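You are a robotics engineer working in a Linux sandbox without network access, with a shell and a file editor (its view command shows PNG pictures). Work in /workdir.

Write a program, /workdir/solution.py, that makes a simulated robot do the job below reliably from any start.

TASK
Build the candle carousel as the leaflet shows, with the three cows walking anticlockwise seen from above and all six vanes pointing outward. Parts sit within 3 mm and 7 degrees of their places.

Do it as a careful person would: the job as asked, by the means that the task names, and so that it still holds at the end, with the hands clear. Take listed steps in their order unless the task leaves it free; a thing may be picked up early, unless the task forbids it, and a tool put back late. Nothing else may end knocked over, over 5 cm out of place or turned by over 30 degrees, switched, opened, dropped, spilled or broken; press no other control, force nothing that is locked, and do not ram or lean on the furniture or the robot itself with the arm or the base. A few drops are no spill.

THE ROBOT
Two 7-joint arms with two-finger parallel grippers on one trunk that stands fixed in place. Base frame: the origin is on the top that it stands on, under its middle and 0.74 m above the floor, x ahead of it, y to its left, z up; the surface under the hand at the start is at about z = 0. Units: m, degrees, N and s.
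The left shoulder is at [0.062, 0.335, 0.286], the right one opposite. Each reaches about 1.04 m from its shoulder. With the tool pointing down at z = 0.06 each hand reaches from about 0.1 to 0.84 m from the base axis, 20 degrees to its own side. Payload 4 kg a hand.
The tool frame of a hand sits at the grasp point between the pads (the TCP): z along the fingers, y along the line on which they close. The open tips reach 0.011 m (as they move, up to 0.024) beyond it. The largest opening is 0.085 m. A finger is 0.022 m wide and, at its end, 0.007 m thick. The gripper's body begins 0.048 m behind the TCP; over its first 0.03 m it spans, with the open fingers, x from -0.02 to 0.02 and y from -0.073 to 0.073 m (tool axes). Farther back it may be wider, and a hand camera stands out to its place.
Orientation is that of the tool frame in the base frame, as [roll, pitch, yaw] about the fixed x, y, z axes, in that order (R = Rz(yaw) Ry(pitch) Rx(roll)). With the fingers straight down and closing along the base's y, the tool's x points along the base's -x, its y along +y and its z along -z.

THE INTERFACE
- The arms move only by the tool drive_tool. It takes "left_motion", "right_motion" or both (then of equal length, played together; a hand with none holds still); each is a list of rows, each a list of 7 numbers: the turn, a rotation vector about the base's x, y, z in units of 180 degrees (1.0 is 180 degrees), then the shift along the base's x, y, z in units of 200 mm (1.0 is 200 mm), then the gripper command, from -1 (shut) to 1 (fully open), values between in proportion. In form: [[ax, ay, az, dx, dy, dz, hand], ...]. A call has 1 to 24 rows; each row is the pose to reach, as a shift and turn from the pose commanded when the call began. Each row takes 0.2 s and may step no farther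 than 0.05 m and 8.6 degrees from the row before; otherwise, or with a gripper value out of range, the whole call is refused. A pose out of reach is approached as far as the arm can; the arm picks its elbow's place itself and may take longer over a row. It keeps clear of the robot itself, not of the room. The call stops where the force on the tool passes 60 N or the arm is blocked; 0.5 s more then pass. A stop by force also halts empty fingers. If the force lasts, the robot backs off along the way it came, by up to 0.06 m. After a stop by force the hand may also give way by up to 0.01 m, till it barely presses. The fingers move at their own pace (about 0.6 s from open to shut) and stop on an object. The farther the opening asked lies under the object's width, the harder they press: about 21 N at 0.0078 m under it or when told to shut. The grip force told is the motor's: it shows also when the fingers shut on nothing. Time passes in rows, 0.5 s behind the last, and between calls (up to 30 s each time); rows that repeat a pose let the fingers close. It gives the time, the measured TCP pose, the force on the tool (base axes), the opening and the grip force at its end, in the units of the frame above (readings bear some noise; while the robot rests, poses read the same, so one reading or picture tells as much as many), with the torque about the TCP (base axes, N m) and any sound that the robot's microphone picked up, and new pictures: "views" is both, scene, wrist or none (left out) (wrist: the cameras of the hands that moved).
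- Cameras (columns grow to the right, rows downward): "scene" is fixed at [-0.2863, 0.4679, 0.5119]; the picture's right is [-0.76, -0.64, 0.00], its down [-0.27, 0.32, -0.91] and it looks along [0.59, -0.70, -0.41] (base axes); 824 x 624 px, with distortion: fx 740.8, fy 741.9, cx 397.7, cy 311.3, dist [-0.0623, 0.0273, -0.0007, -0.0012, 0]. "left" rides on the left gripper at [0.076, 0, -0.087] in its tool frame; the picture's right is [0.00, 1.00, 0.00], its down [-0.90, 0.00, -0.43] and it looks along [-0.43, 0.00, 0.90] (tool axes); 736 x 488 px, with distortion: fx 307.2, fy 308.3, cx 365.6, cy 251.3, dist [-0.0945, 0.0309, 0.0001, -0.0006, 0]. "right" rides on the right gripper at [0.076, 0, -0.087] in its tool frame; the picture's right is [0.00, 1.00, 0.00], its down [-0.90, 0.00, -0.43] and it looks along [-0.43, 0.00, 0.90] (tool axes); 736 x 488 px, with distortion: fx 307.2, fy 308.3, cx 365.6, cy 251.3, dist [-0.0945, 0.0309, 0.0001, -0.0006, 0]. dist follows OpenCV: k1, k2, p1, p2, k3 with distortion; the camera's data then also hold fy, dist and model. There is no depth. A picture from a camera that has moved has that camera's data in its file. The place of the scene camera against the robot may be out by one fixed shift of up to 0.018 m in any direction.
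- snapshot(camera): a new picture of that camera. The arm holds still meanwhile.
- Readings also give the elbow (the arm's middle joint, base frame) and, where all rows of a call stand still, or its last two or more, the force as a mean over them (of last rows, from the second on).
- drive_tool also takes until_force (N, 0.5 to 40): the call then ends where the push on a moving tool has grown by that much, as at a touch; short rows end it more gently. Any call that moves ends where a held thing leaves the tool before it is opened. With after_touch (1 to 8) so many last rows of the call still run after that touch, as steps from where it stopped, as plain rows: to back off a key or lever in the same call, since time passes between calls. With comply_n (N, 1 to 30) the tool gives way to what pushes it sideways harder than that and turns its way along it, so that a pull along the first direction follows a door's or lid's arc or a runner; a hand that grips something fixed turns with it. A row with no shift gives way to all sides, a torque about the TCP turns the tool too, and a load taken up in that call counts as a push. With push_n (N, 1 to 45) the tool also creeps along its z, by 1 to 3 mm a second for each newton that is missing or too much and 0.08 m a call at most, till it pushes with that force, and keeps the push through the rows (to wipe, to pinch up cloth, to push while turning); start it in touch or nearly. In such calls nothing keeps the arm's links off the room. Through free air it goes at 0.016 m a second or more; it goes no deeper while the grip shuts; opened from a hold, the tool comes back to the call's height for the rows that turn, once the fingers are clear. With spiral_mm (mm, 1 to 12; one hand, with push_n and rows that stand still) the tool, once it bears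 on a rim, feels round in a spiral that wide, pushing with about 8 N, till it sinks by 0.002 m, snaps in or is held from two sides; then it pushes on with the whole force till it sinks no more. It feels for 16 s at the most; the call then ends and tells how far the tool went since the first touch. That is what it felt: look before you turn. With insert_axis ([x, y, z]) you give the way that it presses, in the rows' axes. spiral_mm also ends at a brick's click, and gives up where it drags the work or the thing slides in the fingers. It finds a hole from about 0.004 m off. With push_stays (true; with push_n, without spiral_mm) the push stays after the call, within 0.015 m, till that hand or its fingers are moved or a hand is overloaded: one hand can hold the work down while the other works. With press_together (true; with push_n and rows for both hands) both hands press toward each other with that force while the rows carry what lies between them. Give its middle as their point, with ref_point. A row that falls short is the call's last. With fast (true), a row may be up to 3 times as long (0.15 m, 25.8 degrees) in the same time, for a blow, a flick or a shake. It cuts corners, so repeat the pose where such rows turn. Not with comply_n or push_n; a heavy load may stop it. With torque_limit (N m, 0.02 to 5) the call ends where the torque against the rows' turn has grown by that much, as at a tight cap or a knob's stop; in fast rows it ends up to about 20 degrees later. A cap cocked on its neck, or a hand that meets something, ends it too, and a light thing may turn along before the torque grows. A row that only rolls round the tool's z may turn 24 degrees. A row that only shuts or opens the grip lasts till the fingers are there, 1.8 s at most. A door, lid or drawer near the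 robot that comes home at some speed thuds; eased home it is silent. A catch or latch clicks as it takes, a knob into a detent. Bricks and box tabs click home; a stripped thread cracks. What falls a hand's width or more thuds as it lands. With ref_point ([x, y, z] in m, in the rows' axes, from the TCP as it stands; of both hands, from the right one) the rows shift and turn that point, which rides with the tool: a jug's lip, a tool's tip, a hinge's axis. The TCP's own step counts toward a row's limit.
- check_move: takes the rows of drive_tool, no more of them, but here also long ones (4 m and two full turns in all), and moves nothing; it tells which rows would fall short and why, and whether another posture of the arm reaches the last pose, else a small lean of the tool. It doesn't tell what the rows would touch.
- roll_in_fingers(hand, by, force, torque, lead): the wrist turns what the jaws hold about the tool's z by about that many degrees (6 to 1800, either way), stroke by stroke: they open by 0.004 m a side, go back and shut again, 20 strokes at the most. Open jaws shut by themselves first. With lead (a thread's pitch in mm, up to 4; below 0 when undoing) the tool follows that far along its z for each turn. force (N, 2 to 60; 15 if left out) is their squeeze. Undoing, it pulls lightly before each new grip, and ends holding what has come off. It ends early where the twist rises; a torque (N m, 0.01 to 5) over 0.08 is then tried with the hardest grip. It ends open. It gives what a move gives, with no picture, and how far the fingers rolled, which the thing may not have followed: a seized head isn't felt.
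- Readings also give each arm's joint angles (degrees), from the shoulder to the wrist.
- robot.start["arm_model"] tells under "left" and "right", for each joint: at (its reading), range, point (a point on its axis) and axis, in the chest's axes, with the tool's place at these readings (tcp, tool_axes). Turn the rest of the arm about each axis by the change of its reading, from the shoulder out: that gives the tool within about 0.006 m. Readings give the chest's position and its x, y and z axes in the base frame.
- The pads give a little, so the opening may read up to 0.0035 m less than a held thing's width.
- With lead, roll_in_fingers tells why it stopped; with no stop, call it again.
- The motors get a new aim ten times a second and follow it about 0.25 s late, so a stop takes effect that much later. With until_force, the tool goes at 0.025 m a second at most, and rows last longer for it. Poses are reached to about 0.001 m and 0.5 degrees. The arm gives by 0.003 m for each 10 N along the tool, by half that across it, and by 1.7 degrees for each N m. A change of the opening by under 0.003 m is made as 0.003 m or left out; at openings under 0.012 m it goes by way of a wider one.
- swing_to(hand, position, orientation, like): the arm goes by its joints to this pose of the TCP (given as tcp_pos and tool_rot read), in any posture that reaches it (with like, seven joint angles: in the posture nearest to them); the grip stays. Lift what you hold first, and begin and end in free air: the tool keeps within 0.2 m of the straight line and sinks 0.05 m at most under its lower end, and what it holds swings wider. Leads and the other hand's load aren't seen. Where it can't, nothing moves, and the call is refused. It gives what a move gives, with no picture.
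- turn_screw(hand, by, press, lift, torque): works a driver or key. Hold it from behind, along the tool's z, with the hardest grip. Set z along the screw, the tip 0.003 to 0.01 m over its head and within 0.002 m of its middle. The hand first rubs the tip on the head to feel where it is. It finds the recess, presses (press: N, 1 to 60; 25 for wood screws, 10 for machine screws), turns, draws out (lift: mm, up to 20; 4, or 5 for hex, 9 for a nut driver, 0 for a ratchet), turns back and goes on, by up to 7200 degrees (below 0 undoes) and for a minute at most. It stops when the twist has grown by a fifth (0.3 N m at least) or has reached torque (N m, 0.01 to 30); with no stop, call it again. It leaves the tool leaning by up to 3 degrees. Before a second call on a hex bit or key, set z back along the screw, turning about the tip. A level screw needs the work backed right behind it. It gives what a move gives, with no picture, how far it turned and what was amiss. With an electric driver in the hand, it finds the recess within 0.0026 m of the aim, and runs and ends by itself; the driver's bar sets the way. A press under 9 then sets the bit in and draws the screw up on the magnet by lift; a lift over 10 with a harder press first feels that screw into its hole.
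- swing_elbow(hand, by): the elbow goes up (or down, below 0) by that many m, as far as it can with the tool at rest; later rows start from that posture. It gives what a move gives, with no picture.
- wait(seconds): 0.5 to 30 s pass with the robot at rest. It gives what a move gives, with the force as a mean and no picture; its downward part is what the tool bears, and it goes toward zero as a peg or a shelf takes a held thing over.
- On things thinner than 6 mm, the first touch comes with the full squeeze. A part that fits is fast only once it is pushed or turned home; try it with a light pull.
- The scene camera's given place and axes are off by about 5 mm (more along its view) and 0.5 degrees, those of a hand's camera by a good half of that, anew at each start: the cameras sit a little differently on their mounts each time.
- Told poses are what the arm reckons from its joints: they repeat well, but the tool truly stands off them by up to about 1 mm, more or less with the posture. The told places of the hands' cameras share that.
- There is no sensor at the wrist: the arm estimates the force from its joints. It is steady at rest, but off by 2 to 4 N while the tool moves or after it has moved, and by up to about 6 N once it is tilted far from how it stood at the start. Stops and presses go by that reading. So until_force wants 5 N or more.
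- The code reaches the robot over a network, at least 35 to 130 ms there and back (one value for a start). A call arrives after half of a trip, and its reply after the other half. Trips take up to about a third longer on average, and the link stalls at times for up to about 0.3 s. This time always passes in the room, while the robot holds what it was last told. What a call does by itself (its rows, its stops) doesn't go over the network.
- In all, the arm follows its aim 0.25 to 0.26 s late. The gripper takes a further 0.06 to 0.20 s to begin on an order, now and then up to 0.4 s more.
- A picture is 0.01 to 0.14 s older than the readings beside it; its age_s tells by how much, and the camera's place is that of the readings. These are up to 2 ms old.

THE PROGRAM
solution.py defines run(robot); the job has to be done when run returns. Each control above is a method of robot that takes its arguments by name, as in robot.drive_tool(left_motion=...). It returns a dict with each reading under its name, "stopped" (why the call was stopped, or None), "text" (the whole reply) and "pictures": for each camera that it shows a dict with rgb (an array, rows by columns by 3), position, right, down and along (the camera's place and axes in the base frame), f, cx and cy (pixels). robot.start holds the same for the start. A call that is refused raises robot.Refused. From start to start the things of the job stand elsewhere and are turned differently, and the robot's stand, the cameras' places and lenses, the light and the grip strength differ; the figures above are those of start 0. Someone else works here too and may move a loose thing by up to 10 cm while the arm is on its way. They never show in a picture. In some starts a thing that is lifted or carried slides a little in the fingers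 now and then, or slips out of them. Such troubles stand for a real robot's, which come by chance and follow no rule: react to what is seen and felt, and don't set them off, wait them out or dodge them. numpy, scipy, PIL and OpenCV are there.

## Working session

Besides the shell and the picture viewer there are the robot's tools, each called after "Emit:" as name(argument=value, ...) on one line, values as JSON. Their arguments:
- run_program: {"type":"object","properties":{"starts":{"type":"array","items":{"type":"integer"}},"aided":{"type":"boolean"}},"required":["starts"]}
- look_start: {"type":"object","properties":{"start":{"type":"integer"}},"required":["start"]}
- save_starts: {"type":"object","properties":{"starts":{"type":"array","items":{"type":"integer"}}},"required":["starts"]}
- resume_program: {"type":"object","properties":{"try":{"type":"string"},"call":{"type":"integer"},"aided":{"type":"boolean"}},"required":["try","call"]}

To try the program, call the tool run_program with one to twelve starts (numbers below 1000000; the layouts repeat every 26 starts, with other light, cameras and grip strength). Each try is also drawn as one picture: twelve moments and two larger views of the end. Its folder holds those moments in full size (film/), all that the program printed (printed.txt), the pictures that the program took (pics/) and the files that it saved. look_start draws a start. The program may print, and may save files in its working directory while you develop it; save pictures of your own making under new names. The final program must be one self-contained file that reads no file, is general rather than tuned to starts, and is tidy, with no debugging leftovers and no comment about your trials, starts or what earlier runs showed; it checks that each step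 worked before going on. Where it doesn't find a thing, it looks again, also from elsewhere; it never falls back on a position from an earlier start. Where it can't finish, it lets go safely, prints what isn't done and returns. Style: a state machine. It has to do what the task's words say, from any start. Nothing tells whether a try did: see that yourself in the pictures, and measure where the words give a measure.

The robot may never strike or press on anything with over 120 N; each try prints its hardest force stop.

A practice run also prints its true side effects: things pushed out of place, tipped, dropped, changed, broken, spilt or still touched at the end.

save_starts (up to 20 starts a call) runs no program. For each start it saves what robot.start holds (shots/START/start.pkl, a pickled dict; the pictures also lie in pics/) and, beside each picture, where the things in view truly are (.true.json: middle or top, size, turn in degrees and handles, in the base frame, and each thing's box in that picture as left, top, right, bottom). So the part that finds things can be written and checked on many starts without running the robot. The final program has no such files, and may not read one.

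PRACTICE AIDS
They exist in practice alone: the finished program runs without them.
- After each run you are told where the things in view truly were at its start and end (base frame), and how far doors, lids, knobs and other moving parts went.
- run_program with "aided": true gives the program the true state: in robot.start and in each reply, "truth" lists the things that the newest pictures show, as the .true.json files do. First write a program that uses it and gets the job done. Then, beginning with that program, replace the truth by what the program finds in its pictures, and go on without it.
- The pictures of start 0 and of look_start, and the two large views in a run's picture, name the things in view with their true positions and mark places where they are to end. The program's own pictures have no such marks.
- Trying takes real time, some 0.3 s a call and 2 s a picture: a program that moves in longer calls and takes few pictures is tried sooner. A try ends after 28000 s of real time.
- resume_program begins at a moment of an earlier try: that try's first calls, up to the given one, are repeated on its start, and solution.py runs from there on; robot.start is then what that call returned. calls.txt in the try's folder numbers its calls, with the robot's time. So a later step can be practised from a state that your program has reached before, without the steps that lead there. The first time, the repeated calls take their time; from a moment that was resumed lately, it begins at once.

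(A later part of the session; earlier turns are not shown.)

```bash
cd /workdir && cat src/j_grasps.py src/k_hand.py src/l_plan.py
```

```text
# ------------------------------------------------------------------ ways to hold a part

STAND_OFF = 0.05
ROUND = range(0, 360, 15)


def patch(x, y, z):
    """Points spread over a face or line; each coordinate is a number or a range in millimetres."""
    spans = [np.linspace(*span, 5) if np.ndim(span) else [span] for span in (x, y, z)]
    return MM * np.array(list(itertools.product(*spans)), float)


def pinch(one, other, closing, back, pitches=ROUND, turns=(0,), final=False, cost=0.0, depths=(-2, 0.5, 3, 6, 10), sides=(-9, -5, 0, 5, 9)):
    """Grasps in which the pads close along an axis on two faces. The hand stands toward back, pitched about
    that axis; the point between the faces lies so many millimetres deep and aside on the pads."""
    middle, width = (one.mean(0) + other.mean(0)) / 2, round(abs((one.mean(0) - other.mean(0)) @ closing), 4)
    tip, grasps = tip_reach(width), []
    for pitch, sign, depth, side in itertools.product(pitches, (1, -1), depths, sides):
        z = -apply(turn(closing, pitch), back)
        tool = frame(z, sign * np.cross(closing, z), middle) @ shift((side * MM, 0, depth * MM - tip))
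        held = min(np.minimum(tip - seen[:, 2], 0.011 - np.abs(seen[:, 0])).max() for seen in (apply(inverse(tool), face) for face in (one, other)))
        if held > 2.4 * MM:
            grasps += [(turn(Z, degrees) @ tool, width, cost + 200 * max(0.007 - held, 0) + 0.03 * abs(side), final) for degrees in turns]
    return grasps


def across(axis, half, x, y, z):
    """Two faces that lie so far to either side of a patch."""
    return patch(x, y, z) + half * MM * axis, patch(x, y, z) - half * MM * axis, axis


HALF, SLOPES = range(0, 180, 15), (-135, -120, -90, -60, -45, 45, 60, 90, 120, 135)
FAMILIES = {
    PLATTER: [pinch(*across(Y, 4, 0, 0, (106, 130)), Z, [0], HALF, True, 0, [18], [0]),
              pinch(*across(Y, 4, 0, 0, (90, 120)), Z, [-60, -40, -20, 20, 40, 60], HALF[::2], True, 0.5, [5, 12], [0]),
              pinch(*across(Y, 4, 0, 0, (40, 60)), Z, [-90, -60, 60, 90], HALF[::2], False, 1, [8], [0])],
    COW: [pinch(patch(23.4, (-4, 4), 22.7), patch(-18.7, (-4, 4), (19, 24)), X, Z, final=True),
          pinch(*across(Y, 6, (-14, 6), 0, (15, 25)), Z, final=True, cost=0.2, depths=(3, 8, 12), sides=(-5, 0, 5)),
          pinch(patch(14.2, (-5, 5), 1.4), patch(-20.8, (-5, 5), 1.4), X, Z, cost=0.6, sides=(-7, 0, 7)),
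          pinch(*across(Y, 6.9, (-14, 8), 0, 1.4), -Z, range(-60, 61, 15), cost=0.8, depths=(3, 6), sides=[0]),
          pinch(patch((-5, 5), (-2, 2), 28), patch((-5, 5), (-2, 2), -9), Z, Y, cost=0.8, depths=(3, 6), sides=[0])],
    PILLAR: [pinch(*across(Y, 9, 0, 0, (98, 112)), Z, range(-20, 21, 10), HALF, True, 0, [10], [0]),
             pinch(*across(Y, 7, 0, 0, (45, 70)), Z, SLOPES, HALF[::2], True, 0.5, (0.5, 4, 8), (-5, 0, 5))],
    CANDLE: [pinch(*across(Y, 7, 0, 0, (28, 48)), Z, range(-30, 31, 15), HALF, True, 0, [12], [0]),
             pinch(*across(Y, 7, 0, 0, (22, 46)), Z, SLOPES, HALF[::2], True, 0.5, (0.5, 4, 8), (-5, 0, 5))],
    CROSSBAR: [pinch(*across(Y, 12, (x - 9, x + 9), 0, (2, 10)), Z, final=True, cost=abs(x) / 60, depths=(0.5, 3.5), sides=[0])
               for x in (-40, -20, 0, 20, 40)]
    + [pinch(*across(Z, 6, (x - 9, x + 9), (-9, 9), 6), Y, cost=1, depths=(-2, 6), sides=[0]) for x in (-30, 30)],
    HUB: [pinch(*across(X, 27, 0, (-9, 9), (3, 22)), Z, turns=(0, 60, 120), final=True, depths=(-2, 2, 7), sides=(-5, 0, 5)),
          pinch(*across(Z, 12.5, (-20, 20), (-20, 20), 12.5), X, ROUND[::2], cost=1, depths=(-10, 0), sides=[0])],
    VANE: [pinch(*across(Y, 4.8, (-3, 19), 0, (1.5, 11)), Z, final=True, depths=(0.5, 3, 5), sides=(-6, -3, 0, 3, 6)),
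           pinch(apply(BLADE, patch(71.8, (-9, 9), 0)), patch(-4.9, (-3.5, 3.5), (2, 11)), X, Z, cost=0.3),
           pinch(patch((-2, 2), (-2, 2), 12.4), patch((-2, 2), (-2, 2), -8.6), Z, Y, cost=0.6, depths=(2, 4), sides=(-5, 0, 5)),
           pinch(*across(Z, 6.2, (8, 24), (-4, 4), 6.2), Y, cost=0.6, depths=(0.5, 3), sides=(-2, 0)),
           pinch(*across(X, 3, 0, (-2, 2), (-7.5, -2)), Z, cost=1, depths=(0.5, 3), sides=(-8, -4, 0, 4, 8)),
           pinch(*(apply(BLADE, patch((46, 64), (-12, 12), z)) for z in (1, -1)), BLADE[:3, 2], BLADE[:3, 1],
                 cost=0.8, depths=(-6, 0, 6), sides=[0])]}


class Grasps:
    """Ways to hold a part: tool poses in its frame, the widths held and opened to, and which can build it in."""

    def __init__(self, *columns):
        self.columns = self.tools, self.widths, self.openings, self.costs, self.final = [np.asarray(column) for column in columns]

    def __getitem__(self, chosen):
        return Grasps(*(column[np.atleast_1d(chosen)] for column in self.columns))

    def __len__(self):
        return len(self.costs)

    def __add__(self, other):
        return Grasps(*map(np.concatenate, zip(self.columns, other.columns)))

    def best(self, costs, each, most=1000):
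        """The indices of the cheapest grasps, with only so many from each direction."""
        ways = np.column_stack([self.tools[:, :3, 1:3].reshape(-1, 6).round(2), 10 * self.widths]) + 0.0
        ways, counts, chosen = np.unique(ways, axis=0, return_inverse=True)[1].ravel(), collections.Counter(), []
        for i in np.argsort(costs, kind="stable")[:np.isfinite(costs).sum()]:
            counts[ways[i]] += 1
            if counts[ways[i]] <= each:
                chosen.append(i)
        return np.array(chosen[:most], int)

    def gaps(self, place, world, openings, steps):
        """The least gap of the hand to the world, at these steps along the tool."""
        gaps = np.full(len(self), 0.012)
        for opening, step in itertools.product(np.unique(openings), steps):
            which = np.flatnonzero((openings == opening) & (gaps > -0.002))
            gaps[which] = np.minimum(gaps[which], clearance(hand_solids(opening), place @ self.tools[which] @ shift(step * Z), world, 0.012))
        return gaps

    def room(self, place, world):
        """The least gap of the hand while it comes, shuts and lifts, or the other way round."""
        return np.min([self.gaps(place, world, self.openings, [0, -0.02, -STAND_OFF]), self.gaps(place, world, self.widths, [0]),
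                       self.gaps(shift(0.025 * Z) @ place, world, self.widths, [0])], 0)

    def strain(self, place, world, most_lean=70):
        """What speaks against holding a part so at a place: nearness to other things, and lean."""
        lean = np.degrees(np.arccos(np.clip(-(place @ self.tools)[:, 2, 2], -1, 1)))
        strain, good = np.full(len(self), np.inf), lean < most_lean
        gaps = self[good].room(place, world)
        strain[good] = np.where(gaps > 0.8 * MM, 0.002 / np.maximum(gaps, 0.5 * MM) + (lean[good] / 50) ** 2, np.inf)
        return strain

    def passing(self, takers):
        """What speaks against passing the part from each of these grasps to each of the takers."""
        strain = np.full((len(self), len(takers)), np.inf)
        for i, (tool, opening) in enumerate(zip(self.tools, self.openings)):
            apart = np.degrees(np.arccos(np.clip(takers.tools[:, :3, 2] @ tool[:3, 2], -1, 1)))
            good = np.flatnonzero(apart > 65)
            giver = join([hand_solids(self.widths[i]), hand_solids(opening), finger_solids(opening).at(shift(-0.02 * Z))]).at(tool)
            gaps = np.minimum(takers[good].gaps(np.eye(4), giver, takers.openings[good], [0, -0.02, -STAND_OFF]),
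                              takers[good].gaps(np.eye(4), giver, takers.widths[good], [0]))
            strain[i, good] = np.where(gaps > 3.5 * MM, 0.008 / np.maximum(gaps, MM) + ((apart[good] - 100) / 80) ** 2, np.inf)
        return strain


@functools.cache
def grasps_of(kind):
    grasps = Grasps(*zip(*[(tool, width, min(width + 2 * spare, OPEN), cost + extra, final)
                           for family in FAMILIES[kind] for tool, width, cost, final in family
                           for spare, extra in ((0.007, 0), (0.003, 0.5)) if not extra or width < 0.075]))
    return grasps[(grasps.gaps(np.eye(4), kind.solids, grasps.widths + 1.7 * MM, [0]) > 0)
                  & (grasps.gaps(np.eye(4), kind.solids, grasps.openings, [0.003, -0.015, -0.03]) > MM)]


def same_places(kind):
    """The turns of a part that leave it the same."""
    count = {PLATTER: 6}.get(kind, kind.symmetry or 12)
    middle = {PILLAR: PILLAR_SHOULDER / 2, CROSSBAR: 6}.get(kind)
    flips = [np.eye(4)] + ([about(middle * MM * Z, turn(X, 180))] if middle else [])
    return [turn(Z, 360 * k / count) @ flip for flip in flips for k in range(count)]


# ------------------------------------------------------------------ an arm with its camera and what it holds

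PARKED = {"left": (-25, -5, 0, 95, 0, 90), "right": (4, -18, 0, 80, 0, 100)}
CLEAR = 0.018


def way_out(tool, direction, hand, world, least):
    """The nearest pose in a direction, at least so far off, at which the hand is well clear of the world."""
    poses = np.array([shift(step * direction) @ tool for step in np.arange(least, 0.16, 0.01)])
    gaps = clearance(hand, poses, world, CLEAR)
    blocked = np.flatnonzero(gaps < min(gaps[0], MM) - 1e-4)
    return poses[gaps[:blocked[0] if len(blocked) else None].argmax()]


class Hand(Arm):
    def __init__(self, link, side, scene):
        super().__init__(link, side)
        self.scene, self.lens = scene, Lens(link.reading["pictures"][side])
        self.other = self.part = self.grasp = None

    def surroundings(self):
        return self.scene.solids(self.part, self.other.part) + self.other.solids()

    def parked(self):
        return np.r_[np.radians(PARKED[self.side]), np.clip(self.joints[6], -2.5, 2.5)]

    def go(self, q):
        if np.abs(q - self.joints).max() > 0.02:
            self.travel(q, self.surroundings())

    def park(self):
        self.go(self.parked())

    def moved(self):
        if self.part:
            self.part.place = self.tool @ inverse(self.grasp.tools[0])

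    def hold(self, part, grasp):
        """Note how the part sits in the fingers now."""
        self.part, self.grasp = part, Grasps([inverse(part.place) @ self.tool], *grasp.columns[1:])
        self.load = part.kind.solids.at(inverse(self.grasp.tools[0]))

    def shut(self, grasp):
        self.set_fingers(0)
        if not -4 * MM < self.width - grasp.widths[0] < 4 * MM:
            raise Trouble(f"the {self.side} hand shut to {self.width / MM:.0f} mm instead of {grasp.widths[0] / MM:.0f}")

    def let_go(self):
        opening = self.grasp.openings[0]
        self.part, self.grasp, self.load = None, None, Solids()
        self.set_fingers(opening)

    def reach(self, target, pace=0.005):
        """Move straight, feeling for anything in the way."""
        if self.slide(target, pace, until_force=8):
            raise Trouble(f"the {self.side} hand met something")

    def settle(self, target):
        """Move to a pose near by, and make up for what the readings show to be missing."""
        for _ in range(4):
            distance, angle = difference(self.tool, target)
            if distance < 0.12 * MM and angle < 0.15:
                break
            self.slide(target @ inverse(self.tool) @ self.aim, 2 * MM)

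    def leave(self, direction, least):
        """Move straight till the hand is well clear of everything."""
        if self.slide(way_out(self.aim, direction, self.hand(), self.surroundings(), least), 0.012):
            raise Trouble(f"the {self.side} hand was stopped as it left")

    def back_off(self):
        self.leave(-self.tool[:3, 2], STAND_OFF)

    def look(self):
        picture = self.link.call("snapshot", camera=self.side)["pictures"][self.side]
        own = (finger_solids(self.width).grown(MM) + PALM.only([1])).at(self.tool)
        return View(self.lens, picture, own + self.other.solids(hand=hand_solids(self.other.width).grown(MM)))


# ------------------------------------------------------------------ choosing grasps, postures and places

PASS_COST = 2.0
HOVER = 4 * MM
Pick = collections.namedtuple("Pick", "cost hand part grasp posture")
Fitting = collections.namedtuple("Fitting", "cost seat same grasp posture")
Meeting = collections.namedtuple("Meeting", "cost grasp giving taking")


def cheapest(options, count=1):
    """The cheapest of the first so many options that are not None."""
    return min(itertools.islice(filter(None, options), count), key=lambda option: option[0], default=None)


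def posture_for(hand, poses, world):
    """The cost of the best posture at the first pose from which straight moves reach the others, and that posture."""
    for q, cost in itertools.islice(zip(*hand.postures(poses[0], world)), 5):
        if hand.follow(q, poses[1:], world) is not None:
            return 0.3 * cost, q
    return None


class Planner:
    def __init__(self, scene, hands):
        self.scene, self.hands = scene, hands
        self.failures, self.takers_for = [], {}

    def room_for(self, hand, *without):
        """The world of one hand while the other is parked."""
        return self.scene.solids(*without) + hand.other.solids(hand.other.parked(), hand_solids(OPEN))

    def goals(self, part):
        return [(seat, same) for seat in self.scene.open_seats() if seat.kind is part.kind for same in same_places(part.kind)]

    def fitting_costs(self, part, grasps):
        """For each goal and grasp, what speaks against building the part in so."""
        goals, world = self.goals(part), self.scene.solids(part)
        costs = np.full((len(goals), len(grasps)), np.inf)
        for row, (seat, same) in zip(costs, goals):
            row[grasps.final] = grasps[grasps.final].strain(self.scene.goal(seat) @ same, world, 55)
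        return costs

    def takers(self, part):
        """Grasps worth passing the part to, and what it costs to build it in by way of each."""
        key = part.kind, len(self.scene.built)
        if key not in self.takers_for:
            grasps, world = grasps_of(part.kind), self.scene.solids(part)
            final = grasps[grasps.final]
            costs = final.costs + np.min([final.strain(self.scene.goal(seat), world, 55) for seat in self.scene.open_seats()], 0)
            last = final.best(costs, 3, 90)
            firm = grasps[grasps.best(grasps.costs, 1)]
            onward = (firm.passing(final[last]) + costs[last] + PASS_COST).min(1, initial=np.inf)
            useful = np.isfinite(onward)
            self.takers_for[key] = final[last] + firm[useful], PASS_COST + np.r_[costs[last], (firm.costs + onward)[useful]]
        return self.takers_for[key]

    def pick_costs(self, part, world):
        grasps = grasps_of(part.kind)
        costs = grasps.costs + grasps.strain(part.place, world)
        tools = part.place @ grasps.tools
        for tool in self.failures:
            costs += 2 * ((norm(tools[:, :3, 3] - tool[:3, 3]) < 0.015) & (np.abs(tools[:, :3, 1] @ tool[:3, 1]) > 0.9)
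                          & (tools[:, :3, 2] @ tool[:3, 2] > 0.9))
        return costs

    def pick(self, part, to_build):
        """The best way to pick up a part, with a view to building it in or only to moving it aside."""
        costs = self.pick_costs(part, self.scene.solids(part))
        chosen = grasps_of(part.kind).best(costs, 4, 160)
        grasps, costs = grasps_of(part.kind)[chosen], costs[chosen]
        direct = self.fitting_costs(part, grasps).min(0) if to_build else np.zeros(len(grasps))
        onward = np.full(len(grasps), np.inf)
        if len(grasps) and (costs + direct).min() > costs.min() + PASS_COST:
            takers, rest = self.takers(part)
            onward = (grasps.passing(takers) + rest).min(1, initial=np.inf)

        def option(i, hand):
            tool, world = part.place @ grasps.tools[i], self.room_for(hand, part)
            entry = way_out(tool, -tool[:3, 2], hand_solids(grasps.openings[i]), self.scene.solids(), STAND_OFF)
            found = posture_for(hand, [entry, tool, shift(0.06 * Z) @ tool], world)
            if found:
                rest = 0.0
                if to_build:
                    fitting = direct[i] < onward[i] and self.fitting(hand, part, grasps[i])
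                    rest = min(fitting.cost if fitting else 99, onward[i] + 0.5)
                return Pick(costs[i] + found[0] + rest, hand, part, grasps[i], found[1]) if rest < 99 else None

        total = costs + np.minimum(direct, onward)
        return cheapest((option(i, hand) for i in np.argsort(total)[:np.isfinite(total).sum()] for hand in self.hands), 10)

    def fitting(self, hand, part, grasp):
        """The best seat for a part that is held so, and the posture over it."""
        narrow = Grasps(grasp.tools, grasp.widths, np.minimum(grasp.widths + 4 * MM, OPEN), grasp.costs, grasp.final)
        grasps = grasp + narrow
        goals, costs, world = self.goals(part), self.fitting_costs(part, grasps) + [0, 0.3], self.room_for(hand, part)
        loaded = hand_solids(grasp.widths[0]) + part.kind.solids.at(inverse(grasp.tools[0]))

        def option(k, i):
            seat, same = goals[k]
            tool = self.scene.goal(seat) @ same @ grasp.tools[0]
            entry = way_out(tool, Z, loaded, world, seat.depth + 0.02)
            found = posture_for(hand, [entry, tool, tool @ shift(-STAND_OFF * Z)], world)
            return found and Fitting(costs[k, i] + found[0], seat, same, grasps[i], found[1])

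        best = costs.min(1)
        return cheapest((option(k, costs[k].argmin()) for k in np.argsort(best)[:np.isfinite(best).sum()]), 6)

    def passing(self, giver):
        """The best way to pass on the part in a hand."""
        takers, rest = self.takers(giver.part)
        costs = giver.grasp.passing(takers)[0] + rest
        return cheapest((self.meeting(giver, takers[i], costs[i]) for i in takers.best(costs, 1, 16)), 3)

    def meeting(self, giver, grasp, cost):
        """Where the hands can meet, low over the work top and with each arm on its own side."""
        taker, world = giver.other, self.scene.solids(giver.part)
        give, take = giver.grasp.tools[0], grasp.tools[0]
        apart = give[:3, 2] - take[:3, 2]
        upward = -give[:3, 2] - take[:3, 2] + 0.05 * give[:3, 0]
        own = frame(upward, apart, (give[:3, 3] + take[:3, 3]) / 2)
        spots = np.array(list(itertools.product((0.24, 0.32), (-0.1, 0.02, 0.1, 0.18), (0.09, 0.13, 0.18, 0.24, 0.3),
                                                (-35, 0, 35), (-40, -20, 0, 20, 40), (-20, 0, 20))))
        side = 90 if taker.side == "left" else -90
        places = np.array([upright(spot[:3], side + spot[3]) @ turn(X, spot[4]) @ turn(Y, spot[5]) for spot in spots]) @ inverse(own)
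        stand_off = take @ shift(-1.6 * STAND_OFF * Z)
        both = join([giver.hand().at(give), giver.hand().at(give @ shift(-STAND_OFF * Z)),
                     hand_solids(grasp.openings[0]).at(take), hand_solids(grasp.openings[0]).at(stand_off)])
        over_base = norm(spots[:, :2] - self.scene.of(BASE)[0].place[:2, 3]) < 0.12
        wishes = 5 * spots[:, 2] + np.abs(spots[:, 3:]) @ [0.004, 0.005, 0.006] + over_base + np.abs(spots[:, 1] - 0.05)
        wishes[clearance(both, places, world, 0.03) < 0.025] = np.inf

        def option(k):
            giving = posture_for(giver, [places[k] @ give, places[k] @ give @ shift(-STAND_OFF * Z)], world + taker.column)
            if giving:
                taking = posture_for(taker, [places[k] @ stand_off, places[k] @ take], world + giver.solids(giving[1], PALM))
                return taking and Meeting(cost + 0.5 * (wishes[k] + giving[0] + taking[0]), grasp, giving[1], taking[1])

        return cheapest(map(option, np.argsort(wishes)[:min(np.isfinite(wishes).sum(), 80)]), 8)

    def lookout(self, holder, seat):
        """A posture of the free arm from which its camera sees the held part go into its seat."""
        watcher, part = holder.other, holder.part
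        goal = self.scene.goal(seat)
        lift = part.place[2, 3] - goal[2, 3]
        seated = shift(-lift * Z) @ holder.tool
        things = self.scene.solids(part)
        swept = join([holder.hand().at(holder.tool), holder.hand().at(seated), hand_solids(holder.grasp.openings[0]).at(seated @ shift(-STAND_OFF * Z))])
        world = things + swept + holder.solids()
        hover = shift((seat.depth + HOVER) * Z)
        centre = goal[:3, 3] + (seat.depth / 2 + HOVER) * Z
        marks = apply(hover @ shift(-lift * Z) @ part.place, part.shape.patches[0][::3])
        marks = np.vstack([marks, np.tile(goal[:3, 3] + 3 * MM * Z, (25, 1))])
        hiding = Hulls.around(hand_solids(holder.width).at(hover @ seated)
                              + join(thing.solids() for thing in self.scene.others(part, self.scene.parent(seat))))
        own_sight = unit(apply(hover @ seated, CAMERA[:3, 3]) - centre)
        tools, wishes = [], []
        for azimuth, elevation in itertools.product(range(0, 360, 15), (20, 30, 42, 54)):
            way = unit(level(azimuth) + math.tan(math.radians(elevation)) * Z)
            wish = 3 * hiding.hide(marks, centre + 0.17 * way, 0).mean() + 2 * (way @ own_sight) ** 4 + elevation / 50
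            for distance, aside, roll in itertools.product((0.14, 0.17, 0.21), ((0, -22), (0, 0), (28, -10), (-28, -10)), range(0, 360, 45)):
                camera = frame(-way, np.cross(Z, way), centre + distance * way) @ turn(Z, roll) @ turn(X, aside[1]) @ turn(Y, aside[0])
                tools.append(camera @ inverse(CAMERA))
                wishes.append(wish + 8 * distance)
        tools = np.array(tools)
        wishes = np.array(wishes) + (np.arccos(-tools[:, 2, 2]) / 1.1) ** 2
        wrists = tools[:, :3, 3] - 0.3 * tools[:, :3, 2]
        own_side = (wrists - centre) @ unit(watcher.kin.shoulder - holder.kin.shoulder)
        wishes += 3 * np.maximum(norm(wrists - watcher.kin.shoulder) - 0.5, 0) + 5 * np.maximum(0.12 - own_side, 0)
        order = np.argsort(wishes)[:3000]
        order = order[clearance(watcher.hand(), tools[order], world, 0.02) > 0.015]

        def option(k):
            found = posture_for(watcher, tools[k:k + 1], world)
            return found and (wishes[k] + found[0], found[1])

        options = sorted(itertools.islice(filter(None, map(option, order[:400])), 16), key=lambda found: found[0])
        return next((q for _, q in options[:4] + options[4::3] if watcher.route(q, watcher.surroundings())), None)
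```

```bash
cd /workdir && cat src/m_build.py dev/x_dev.py dev/build.py dev/fake.py dev/t_fake.py dev/t_find.py dev/x_survey.py dev/draw.py dev/lib.py dev/t_seats.py
```

```text
# ------------------------------------------------------------------ the job, as a state machine

MOST_TROUBLES = 30


class Builder:
    """Each state does one step, checks it and returns the next state."""

    def __init__(self, robot):
        self.link, self.scene = Link(robot), Scene()
        self.hands = left, right = [Hand(self.link, side, self.scene) for side in ("left", "right")]
        left.other, right.other = right, left
        self.planner = Planner(self.scene, self.hands)
        self.plan, self.to_build, self.passes, self.troubles = None, True, 0, 0

    @property
    def holder(self):
        return next((hand for hand in self.hands if hand.part), None)

    def run(self, state):
        while state:
            try:
                state = state()
            except Trouble as trouble:
                print(f"Trouble: {trouble}")
                self.troubles += 1
                state = None

    def choose(self):
        seats = self.scene.open_seats()
        if not seats:
            return None
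        parts = [part for part in self.scene.loose() if part.kind is seats[0].kind]
        parts.sort(key=lambda part: self.planner.pick_costs(part, self.scene.solids(part)).min())
        self.plan = cheapest(self.planner.pick(part, True) for part in parts)
        if not self.plan:
            raise Trouble(f"no {seats[0].kind.name} can be reached")
        return self.pick

    def pick(self):
        _, hand, part, grasp, posture = self.plan
        hand.other.park()
        hand.set_fingers(grasp.openings[0])
        hand.go(posture)
        tool = part.place @ grasp.tools[0]
        hand.reach(tool @ shift(-STAND_OFF * Z))
        self.sight(part, Belief(part.place, 3, 1.5 * MM, shift(part.middle)), [hand.look()])
        hand.reach(part.place @ grasp.tools[0])
        hand.shut(grasp)
        hand.hold(part, grasp)
        hand.leave(Z, 0.03)
        self.passes = 0
        return self.examine

    def sight(self, thing, belief, views):
        found = recognise(thing.kind, belief, views, self.scene.others(thing))
        if not found or found.support < 0.4 or found.cover < 0:
            raise Trouble(f"the {thing.kind.name} is not where it was expected")
        thing.place = found.place

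    def examine(self):
        hand = self.holder
        part = hand.part
        pads = hand.tool @ shift((tip_reach(hand.width) - 5 * MM) * Z)
        self.sight(part, Belief(part.place, (2, 8, 2), (2 * MM, 0.5 * MM, 2 * MM), pads), [hand.look()])
        hand.hold(part, hand.grasp)
        self.plan = self.planner.fitting(hand, part, hand.grasp)
        if self.plan:
            return self.insert
        self.plan = self.planner.passing(hand)
        if not self.plan:
            raise Trouble(f"the {part.kind.name} cannot be passed on")
        return self.pass_on

    def pass_on(self):
        giver, (_, grasp, giving, taking) = self.holder, self.plan
        taker, part = giver.other, giver.part
        if giver.route(giving, giver.surroundings()) is None:
            taker.park()
        giver.go(giving)
        taker.set_fingers(grasp.openings[0])
        taker.go(taking)
        taker.reach(part.place @ grasp.tools[0] @ shift(-0.03 * Z))
        views = [taker.look(), giver.look()]
        fit([part], [Belief(part.place, 4, 2 * MM, shift(part.middle))], views, self.scene.others(part), ROUGH, views[1:])
        taker.reach(part.place @ grasp.tools[0])
        taker.shut(grasp)
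        taker.hold(part, grasp)
        giver.let_go()
        giver.back_off()
        self.passes += 1
        return self.examine

    def measure(self, hand, seat, stages):
        """Fit the held part and the one that is to carry it to the pictures of both hands."""
        part, parent = hand.part, self.scene.parent(seat)
        views = [hand.look(), hand.other.look()]
        before = parent.place
        beliefs = [Belief(part.place, 3, 1.5 * MM, shift(part.middle)),
                   Belief(parent.place, (0.2, 0.2, 1) if parent.kind is BASE else (1, 1, 5), MM)]
        support = fit([part, parent], beliefs, views, self.scene.others(part, parent), stages, views[1:])
        self.scene.carry_along(parent, before)
        hand.hold(part, hand.grasp)
        return support

    def insert(self):
        hand, (_, seat, same, grasp, posture) = self.holder, self.plan
        part = hand.part
        hand.grasp = grasp
        hand.other.park()
        hand.go(posture)
        hand.other.set_fingers(0.02)
        hand.other.go(self.planner.lookout(hand, seat))

        def tool_at(height):
            return shift(height * Z) @ self.scene.goal(seat) @ same @ hand.grasp.tools[0]

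        hand.reach(tool_at(seat.depth + 2 * HOVER))
        self.measure(hand, seat, ROUGH)
        for _ in range(2):
            hand.settle(tool_at(seat.depth + HOVER))
            self.measure(hand, seat, FINE)
        hand.settle(tool_at(seat.depth + MM))
        self.press(hand, seat, tool_at)
        hand.let_go()
        hand.back_off()
        self.scene.built[seat] = part
        return self.choose


def run(robot):
    builder = Builder(robot)
    builder.run(builder.survey)
# development hooks: logging, stored surveys, saved states
import base64,pickle,time,zlib
np.set_printoptions(precision=2,suppress=True,linewidth=200)
KINDS={k.name:k for k in list(globals().values()) if isinstance(k,Kind)}
SEATS=[s for st in STEPS for s in st]
_log=open('log.txt','w');_calls=open('calls.pkl','wb');_t0=time.time();_B=[None];_n=[0]
def LOG(*a):
    print(f"[{_n[0]} {_B[0].link.reading['clock']:.0f}s {time.time()-_t0:.0f}r]",*a,file=_log,flush=True)
_call=Link.call
def call(self,name,**k):
    try: r=_call(self,name,**k)
    except Trouble as t:
        LOG('  REFUSED',name,k,t,[np.degrees(h.joints) for h in _B[0].hands]);raise
    _n[0]+=1;pickle.dump((_n[0],name,k,{a:v for a,v in r.items() if a!='pictures'}),_calls);_calls.flush()
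    if name=='snapshot':
        h=[h for h in _B[0].hands if h.side==k['camera']][0]
        pickle.dump(dict(side=h.side,reading={k:v for k,v in self.reading.items() if k not in('pictures','text')},state=state_of(_B[0]),picture=r['pictures'][h.side]),open(f'snap{_n[0]:04d}.pkl','wb'))
    if r.get('stopped'): LOG('  STOPPED',name,r['stopped'],k.get('like',''),[np.degrees(h.joints) for h in _B[0].hands] if name=='swing_to' else '')
    return r
Link.call=call
def rel(a,b):
    t=inverse(b)@a;return f'{t[:3,3]*1e3} mm {np.degrees(rotation_vector(t))} deg'
_sight=Builder.sight
def sight(self,thing,belief,views):
    p=thing.place;f=recognise(thing.kind,belief,views,self.scene.others(thing));LOG('  sight',thing.kind.name,*((rel(f.place,p),f'sup {f.support:.2f} cov {f.cover:.2f}') if f else ()))
    if not f or f.support<.25: raise Trouble('not seen')
    thing.place=f.place
Builder.sight=sight
_measure=Builder.measure
def measure(self,hand,seat,stages):
    p,q=hand.part.place,self.scene.parent(seat).place;s=_measure(self,hand,seat,stages)
    LOG('  measure: part',rel(hand.part.place,p),'parent',rel(self.scene.parent(seat).place,q),np.array(s),'| off goal',rel(hand.part.place,self.scene.goal(seat)@self.plan.same));return s
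Builder.measure=measure
def state_of(b):
    sc=b.scene;ix=sc.things.index
    return dict(wall=sc.wall,things=[(t.kind.name,t.place) for t in sc.things],built={SEATS.index(s):ix(t) for s,t in sc.built.items()},
      lens=[h.lens.offset for h in b.hands],tones=[h.lens.table_tone for h in b.hands],
      hands=[dict(part=ix(h.part) if h.part else None,grasp=h.grasp.columns if h.grasp else None,opening=h.opening,aim=h.aim) for h in b.hands])
def restore(b,d):
    sc=b.scene;sc.wall=d['wall'];sc.things=[Thing(KINDS[n],T) for n,T in d['things']];sc.built={SEATS[i]:sc.things[j] for i,j in d.get('built',{}).items()}
    for h,o,t in zip(b.hands,d['lens'],d['tones']): h.lens.offset,h.lens.table_tone=o,t
    for h,x in zip(b.hands,d.get('hands',())):
        h.opening,h.aim=x['opening'],x['aim']
        if x['part'] is not None: h.part,h.grasp=sc.things[x['part']],Grasps(*x['grasp']);h.load=h.part.kind.solids.at(inverse(h.grasp.tools[0]))
def describe(p):
    if p is None: return ''
    g=p.grasp;s=f'cost {p.cost:.2f} w{g.widths[0]*1e3:.0f} o{g.openings[0]*1e3:.0f} z{g.tools[0][:3,2]} x{g.tools[0][:3,0]} tip{apply(g.tools[0],tip_reach(g.widths[0])*Z)*1e3}'
    if isinstance(p,Pick): s=f'{p.hand.side} {p.part.kind.name} at {p.part.middle*1e3} up{p.part.place[2,:3]} '+s
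    if isinstance(p,Fitting): s=f'seat {SEATS.index(p.seat)} '+s
    return s
def wrap(name):
    f=getattr(Builder,name)
    def g(self):
        LOG(name.upper(),describe(self.plan) if name in('pick','pass_on','insert') else '')
        if name in('choose','examine','survey','recover','finish'):
            pickle.dump(dict(state_of(self),name=name,n=_n[0],reading={k:v for k,v in self.link.reading.items() if k not in('pictures','text')}),open(f'state{_n[0]:04d}.pkl','wb'))
        try: return f(self)
        except Trouble as t: LOG('TROUBLE',t);raise
    setattr(Builder,name,g)
for _s in ('survey','choose','pick','examine','pass_on','insert','check','lay_down','recover','finish','give_up'):
    if hasattr(Builder,_s): wrap(_s)
def press(self,hand,seat,tool_at):
    f0=hand.read('wrist_force')
    for k in range(60):
        hand.slide(shift(-1.5*MM*Z)@hand.aim)
        g=self.scene.goal(seat)@self.plan.same;f=hand.read('wrist_force')-f0
        LOG('   step',rel(hand.part.place,g),'lag',(hand.tool[:3,3]-hand.aim[:3,3])*1e3,'F',f)
        if abs(f[2])>9: break
    self.measure(hand,seat,FINE)
    hand.slide(shift(2*MM*Z)@hand.aim)
Builder.press=press
def run(robot):
    if RESUME:
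        st=dict(RESUME['reading']);st.update(robot.start);st['pictures']={s:dict(RESUME['lenses'][s],rgb=np.zeros((488,736,3),'u1')) for s in('left','right')}
        class R:
            start=st;Refused=robot.Refused
            def __getattr__(s,n): return getattr(robot,n)
        b=_B[0]=Builder(R());restore(b,RESUME);_n[0]=RESUME['n'];state=getattr(b,RESUME['name'])
    else:
        b=_B[0]=Builder(robot);key=np.r_[robot.start['left_tcp_pos'],robot.start['right_tcp_pos']]
        d=min(STOCK,key=lambda d:norm(d['key']-key),default=None)
        if d and norm(d['key']-key)<.002: restore(b,d);state=b.choose
        else: state=b.survey
    b.run(state);LOG('END',len(b.scene.built));print('built',len(b.scene.built),'troubles',b.troubles,'calls',_n[0],f'real {time.time()-_t0:.0f}')
# build.py            -> final program
# build.py dev [stock] [resume=path] [extra files]
import glob,sys,pickle,base64,zlib
src=''.join(open(f).read() for f in sorted(glob.glob('/workdir/src/*.py')))
args=sys.argv[1:]
if args[:1]==['dev']:
    stock=[pickle.load(open(f'/workdir/tmp/stock{s}.pkl','rb')) for s in range(26)] if 'stock' in args else []
    resume=None
    for a in args:
        if a.startswith('resume='):
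            resume=pickle.load(open(a[7:],'rb'));p=pickle.load(open('/workdir/shots/0/start.pkl','rb'))['pictures']
            resume['lenses']={s:{k:v for k,v in p[s].items() if k!='rgb'} for s in('left','right')}
    src+='\n\nimport base64,pickle,zlib\nSTOCK,RESUME=pickle.loads(zlib.decompress(base64.b64decode(%r)))\n'%base64.b64encode(zlib.compress(pickle.dumps((stock,resume))))
    src+=open('/workdir/dev/x_dev.py').read()
for f in args:
    if f.endswith('.py'): src+='\n\n'+open(f).read()
open('/workdir/solution.py','w').write(src); compile(src,'solution.py','exec')
# kinematic stand-in for the robot, to catch errors before a try
class FakeRobot:
    class Refused(Exception): pass
    def __init__(s,n):
        s.start=load_start(n); s.start['truth']=json.load(open(f'/workdir/shots/{n%26}/pics/000_scene.true.json'))['things']
        s.K={h:Kinematics(s.start['arm_model'][h],shift(s.start['chest position'])) for h in('left','right')}
        s.q={h:np.radians(s.start[h+'_joint angles']) for h in s.K}; s.n=0; s.w={h:.085 for h in s.K}
    def reply(s):
        o={'stopped':None,'text':'','clock':0,'pictures':{}}; s.n+=1
        for h in s.K:
            T=s.K[h].tool_at(s.q[h]); o[h+'_tcp_pos']=T[:3,3]; o[h+'_tool_rot']=Rotation.from_matrix(T[:3,:3]).as_euler('xyz',degrees=True); o[h+'_joint angles']=np.degrees(s.q[h]); o[h+'_gripper_width']=s.w[h]
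        return o
    def swing_to(s,hand,position,orientation,like): s.q[hand]=np.radians(like); return s.reply()
    def drive_tool(s,**k):
        for h in s.K:
            if h+'_motion' in k:
                T0=s.K[h].tool_at(s.q[h])
                for r in k[h+'_motion']:
                    T=pose(Rotation.from_rotvec(np.array(r[:3])*np.pi).as_matrix()@T0[:3,:3],T0[:3,3]+.2*np.array(r[3:6])); s.q[h]=s.K[h].solve(T,s.q[h][None])[0][0]; s.w[h]=(r[6]+1)*.0425 if r[6]>-1 else s.w[h]
        return s.reply()
    def snapshot(s,camera):
        o=s.reply(); d=dict(s.start['pictures'][camera])
        if camera!='scene':
            T=s.K[camera].tool_at(s.q[camera])@CAMERA; d.update(position=T[:3,3],right=T[:3,0],down=T[:3,1],along=T[:3,2])
        o['pictures']={camera:d}; return o
def resume(path):
    d=pickle.load(open('/workdir/'+path,'rb'));s=int(path.split('start')[1].split('/')[0]);r=FakeRobot(s);r.start.update(d['reading'])
    r.q={h:np.radians(r.start[h+'_joint angles']) for h in r.K};r.w={h:r.start[h+'_gripper_width'] for h in r.K}
    b=_B[0]=Builder(r);restore(b,d);return b,getattr(b,d['name'])
# plan-only rehearsal with the kinematic robot: vision and contact are stubbed
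import os,sys
os.makedirs('/workdir/tmp/fake',exist_ok=True);os.chdir('/workdir/tmp/fake')
exec(open('/workdir/dev/lib.py').read());exec(open('/workdir/dev/fake.py').read())
STOCK=[pickle.load(open(f'/workdir/tmp/stock{s}.pkl','rb')) for s in range(26)];RESUME=None
exec(open('/workdir/dev/x_dev.py').read());_log=sys.stdout
Hand.look=lambda s:None
Builder.sight=lambda *a:None
Builder.measure=lambda *a:None
fit=lambda *a:[1]
def shut(s,g): s.set_fingers(0);s.link.robot.w[s.side]=g.widths[0];s.link.reading[s.side+'_gripper_width']=g.widths[0]
Hand.shut=shut
Builder.press=lambda s,hand,seat,tool_at:hand.slide(tool_at(0))
for s in map(int,sys.argv[1:]): print('=====',s);run(FakeRobot(s))
exec(open('/workdir/dev/label2.py').read())
def cmp(th,s):
    c=[t for t in truth(s) if t['name'].split()[-1]==th.kind.name]
    m=apply(th.place,{'platter':(0,0,.063),'pillar':(0,0,.0575),'candle':(0,0,.021)}.get(th.kind.name,th.shape.middle))
    if not c: return (f'{th.kind.name[:5]}(c{th.cover:.2f} s{th.support:.2f})' if th.support<.42 else '')
    t=min(c,key=lambda t:norm(np.array(t['centre'])-m));per=360/th.kind.symmetry if th.kind.symmetry else .01
    d=norm(np.array(t['centre'])-m)*1000;ti=angle_between(th.place[:3,2],Z)-t['tilt'];y=wrapped(heading(th.place[:3,0])-t['yaw']-30*(th.kind is PLATTER),per)
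    if d<2.5 and abs(ti)<4 and abs(y)<4 and merit(th)>.12: return ''
    if d>30 and th.kind is VANE and merit(th)>.12: return '.'
    return f"{th.kind.name[:3]}({d:.1f} t{ti:.0f} y{y:.0f} c{th.cover:.2f} s{th.support:.2f})"
def stock(vs):
    for stages in (CALIBRATION,CALIBRATION[1:]):
        first=[]
        for k in (BASE,RACK,CANDLE_TRAY): first.append(find_flat(k,vs,first))
        calibrate(first,vs,first,stages)
    kn=find_leaflets(vs)
    for k in (BASE,RACK,PANE_RACK,CANDLE_TRAY,PILLAR_TRAY): kn.append(find_flat(k,vs,kn))
    for k,n in((PLATTER,1),(PILLAR,2),(CANDLE,2),(CROSSBAR,1),(FRAME,1),(STAND,1),(HUB,1),(COW,3),(VANE,6)):
        for i in range(n):
            th=find_flat(k,vs,kn) if k in (CROSSBAR,FRAME,STAND) else find_loose(k,vs,kn)
            if th is None: print('  none',k.name);continue
            kn.append(th)
    for i,th in enumerate(kn):
        if th.kind in (COW,VANE) and merit(th)<.3:
            o=kn[:i]+kn[i+1:];kn[i]=max(th,recognise(th.kind,anyhow(th.kind,th.middle,.008),nearest_views(vs,th.middle,6),o,6000),key=merit)
    good=[t for t in kn[2:] if t.support>.6];calibrate(good,vs,kn,FINE[:1])
    return kn
if __name__=='__main__':
  for s in map(int,sys.argv[1:]):
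    vs=views_of(s);t=time.time();kn=stock(vs);w=find_wall(vs)
    print(s,f'{time.time()-t:.0f}s pane {kn[4].place[1,3]-w:.3f}',' '.join(filter(None,[cmp(t,s) for t in kn[2:]])),flush=True)
    pickle.dump(dict(wall=w,things=[(t.kind.name,t.place) for t in kn],lens=[vs[0].lens.offset,vs[-1].lens.offset]),open(f'/workdir/tmp/stock{s}.pkl','wb'))
import time
np.set_printoptions(precision=3,suppress=True,linewidth=200)
SURVEY={'right':[(.30,-.31,15,15),(.28,-.12,-15,15),(.33,-.20,-90,25),(.21,-.18,-90,20),(.28,-.08,180,24),(.30,-.28,180,24)],
        'left':[(.31,.20,15,15),(.30,.0,10,15),(.33,.04,90,20),(.20,.06,90,20),(.29,.18,180,24),(.30,.03,180,25)]}
PARK={'left':(-25,-5,0,95,0,90),'right':(4,-18,0,80,0,100)}
def run(robot):
    link=Link(robot); arms={s:Arm(link,s) for s in('left','right')}
    W=join([TABLE,TRUNK,block((-1,-1,0),(1,-.445,2)),block((.68,-1,0),(1,1,2)),block((.0,-1,0),(.6,1,.18)),
       block((0,-1,0),(.1,1,.33)).at(shift((.45,0,0))@turn(Y,35))])
    def world(h): return W+arms['left' if h=='right' else 'right'].solids().grown(.02)
    def go(h,q):
        a=arms[h];t=link.reading['clock'];q0=a.joints;a.travel(q,world(h));log.append((round(np.degrees(np.abs(q-q0).max())),round(link.reading['clock']-t,1)))
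    def park(h): go(h,np.r_[np.radians(PARK[h]),np.clip(arms[h].joints[6],-2.8,2.8)])
    t=time.time();log=[]
    park('right')
    for h in('left','right'):
        todo=[shift((x,y,.35))@frame(-Z,-level(yaw))@turn(Y,-lean)@turn(Z,90)@inverse(CAMERA) for x,y,yaw,lean in SURVEY[h]]
        while todo:
            o=[arms[h].postures(T,world(h)) for T in todo]
            c=[(x[1][0]+.3*np.abs(x[0][0]-arms[h].joints).max()) if len(x[0]) else 99 for x in o];i=int(np.argmin(c))
            if c[i]==99: print('no posture',h,todo[i][:3,3]);break
            go(h,o[i][0][0]);todo.pop(i)
            link.call('snapshot',camera=h)
        if h=='left': park(h)
    print('real',round(time.time()-t),log)
exec(open('/workdir/dev/crop.py').read())
_L={}
def mkview(d,side=None,width=.085,lens=None):
    if lens is None:
        k=(round(d['f'],3),round(d['cx'],3),side); lens=_L.setdefault(k,None) or Lens(d); _L[k]=lens
    tool=pic_pose(d)@inverse(CAMERA)
    return View(lens,d,finger_solids(width).grown(.003).at(tool))
def overlay(v,things,c,half,N=480,gamma=.75,edges=True,img=None):
    """crop round c with the visible edge points of things [(shape,pose)]"""
    (u,),(z,)=v.project(np.array([c])); r=half*v.lens.focal/max(z,.03); k=N/2/r
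    M=np.array([[k,0,N/2-k*u[0]],[0,k,N/2-k*u[1]]]); im=cv2.warpAffine((v.rgb if img is None else img)[:,:,::-1],M,(N,N),flags=cv2.INTER_CUBIC)
    im=(255*(im/255.)**gamma).astype(np.uint8)
    for i,(s,T) in enumerate(things if edges else []):
        e=Edges(v,s,T,things[:i]+things[i+1:],2,1.5); t,w=e.match(np.zeros(len(e.points)),.6)
        for p,ww in zip(e.pixels,w):
            q=np.rint(8*(M[:,:2]@p+M[:,2])).astype(int); cv2.circle(im,tuple(q.tolist()),8,(0,255,0) if ww>.5 else (255,80,255),-1,cv2.LINE_AA,3)
    return im
def calls(run):
    f=open(f'/workdir/runs/{run}/calls.pkl','rb');o=[]
    while True:
        try:o.append(pickle.load(f))
        except EOFError:return o
def snap(run,n):
    """view, things, data of a saved snapshot"""
    d=pickle.load(open(f'/workdir/runs/{run}/snap{n:04d}.pkl','rb'));st=d['state'];i=int(d['side']=='right')
    class R: start=dict(load_start(0),**d['reading'])
    b=Builder(R);K={k.name:k for k in list(globals().values()) if isinstance(k,Kind)}
    b.scene.things=[Thing(K[n],T) for n,T in st['things']];h=b.hands[i];h.lens.offset,h.lens.table_tone=st['lens'][i],st['tones'][i]
    b.link.call=lambda *a,**k:{'pictures':{d['side']:d['picture']}}
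    return h.look(),b.scene.things,d
def snaps(run): return [int(f[-8:-4]) for f in sorted(glob.glob(f'/workdir/runs/{run}/snap*.pkl'))]
def show(run,ns,half=.06,N=480,cols=4,centre=None,edges=True,later=True):
    ims=[];al=snaps(run)
    for n in ns:
        v,th,d=snap(run,n);held=[h['part'] for h in d['state']['hands'] if h['part'] is not None]
        tool=v.told@inverse(CAMERA);c=centre if centre is not None else th[held[0]].middle if held else min((t.middle for t in th if t.kind in PARTS),key=lambda m:norm(m-apply(tool,.06*Z)))
        img=v.rgb.copy();img[v.free==0]=(img[v.free==0]*.75+[0,0,50]).astype('u1')
        im=overlay(v,[(t.shape,t.place) for t in th if norm(t.middle-c)<.13 and t.kind is not LEAFLET],c,half,N,edges=edges,img=img);cv2.putText(im,f"{n} {d['side']}",(5,18),0,.6,(0,255,255),2);ims.append(im)
    grid(ims,min(cols,len(ims)))
import glob,json,pickle,sys,time,os
_src=''.join(open(f).read() for f in sorted(glob.glob('/workdir/src/*.py')))
open('/workdir/tmp/_all.py','w').write(_src)
exec(compile(_src,'/workdir/tmp/_all.py','exec'))
np.set_printoptions(precision=4,suppress=True,linewidth=200)
def load_start(s): return pickle.load(open(f'/workdir/shots/{s%26}/start.pkl','rb'))
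def load_pic(path):
    d=json.load(open(path[:-4]+'.json')); d['rgb']=cv2.imread(path)[:,:,::-1].copy(); return d
def pic_pose(d): return frame(d['along'],np.array(d['right']),d['position'])
def proj(d,pts):
    c=apply(inverse(pic_pose(d)),pts); x,y=c[:,0]/c[:,2],c[:,1]/c[:,2]; r=x*x+y*y; k=d['dist']
    g=1+k[0]*r+k[1]*r*r
    return np.stack([d['f']*(x*g+2*k[2]*x*y+k[3]*(r+2*x*x))+d['cx'],d['fy']*(y*g+k[2]*(r+2*y*y)+2*k[3]*x*y)+d['cy']],1),c[:,2]
def ray(d,uv):
    K=np.array([[d['f'],0,d['cx']],[0,d['fy'],d['cy']],[0,0,1]]); n=cv2.undistortPoints(np.array([[uv]],float),K,np.array(d['dist'],float))[0,0]
    T=pic_pose(d); return T[:3,3],unit(T[:3,:3]@[n[0],n[1],1])
def triang(obs):
    A=np.zeros((3,3));b=np.zeros(3)
    for d,uv in obs:
        o,r=ray(d,uv); M=np.eye(3)-np.outer(r,r); A+=M; b+=M@o
    return np.linalg.solve(A,b)
def onplane(d,uv,z=0):
    o,r=ray(d,uv); return o+r*(z-o[2])/r[2]
def survey_pics(s):
    return [load_pic(f) for f in sorted(glob.glob(f'/workdir/runs/00[678]_start{s}/pics/*.png')) if '000_' not in f]
def survey_files(s):
    return [f for f in sorted(glob.glob(f'/workdir/runs/00[678]_start{s}/pics/*.png')) if '000_' not in f]
def truth(s):
    return json.load(open(f'/workdir/shots/{s%26}/pics/000_scene.true.json'))['things']
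exec(open('/workdir/dev/label2.py').read())
def stock_scene(s):
    d=pickle.load(open(f'/workdir/tmp/stock{s}.pkl','rb'));sc=Scene();sc.wall=d['wall'];sc.things=[Thing(KINDS[n],T) for n,T in d['things']];return sc
if __name__=='__main__':
  sc=stock_scene(0)
  for step in STEPS:
    for seat in step:
        th=[t for t in sc.loose() if t.kind is seat.kind][0];G=grasps_of(seat.kind);G=G[G.final];t=time.time()
        st=G.strain(sc.goal(seat),sc.solids(th))+G.costs;o=np.argsort(st)
        print(seat.kind.name,len(G),'ok',np.isfinite(st).sum(),f'{time.time()-t:.1f}s')
        if seat in(step[0],step[-1]):
          seen=set()
          for i in o:
            if not np.isfinite(st[i]):break
            T=G.tools[i];k=(G.widths[i],tuple(T[:3,2].round(2)))
            if k in seen or len(seen)>7: continue
            seen.add(k);print(f'   {st[i]:.2f} w{G.widths[i]*1e3:.0f} o{G.openings[i]*1e3:.0f} z',T[:3,2].round(2),'x',T[:3,0].round(2),'tip',(apply(T,tip_reach(G.widths[i])*Z)*1e3).round(1),'gap',(G[i].room(sc.goal(seat),sc.solids(th))*1e3).round(1))
        th.place=sc.goal(seat);sc.built[seat]=th
```

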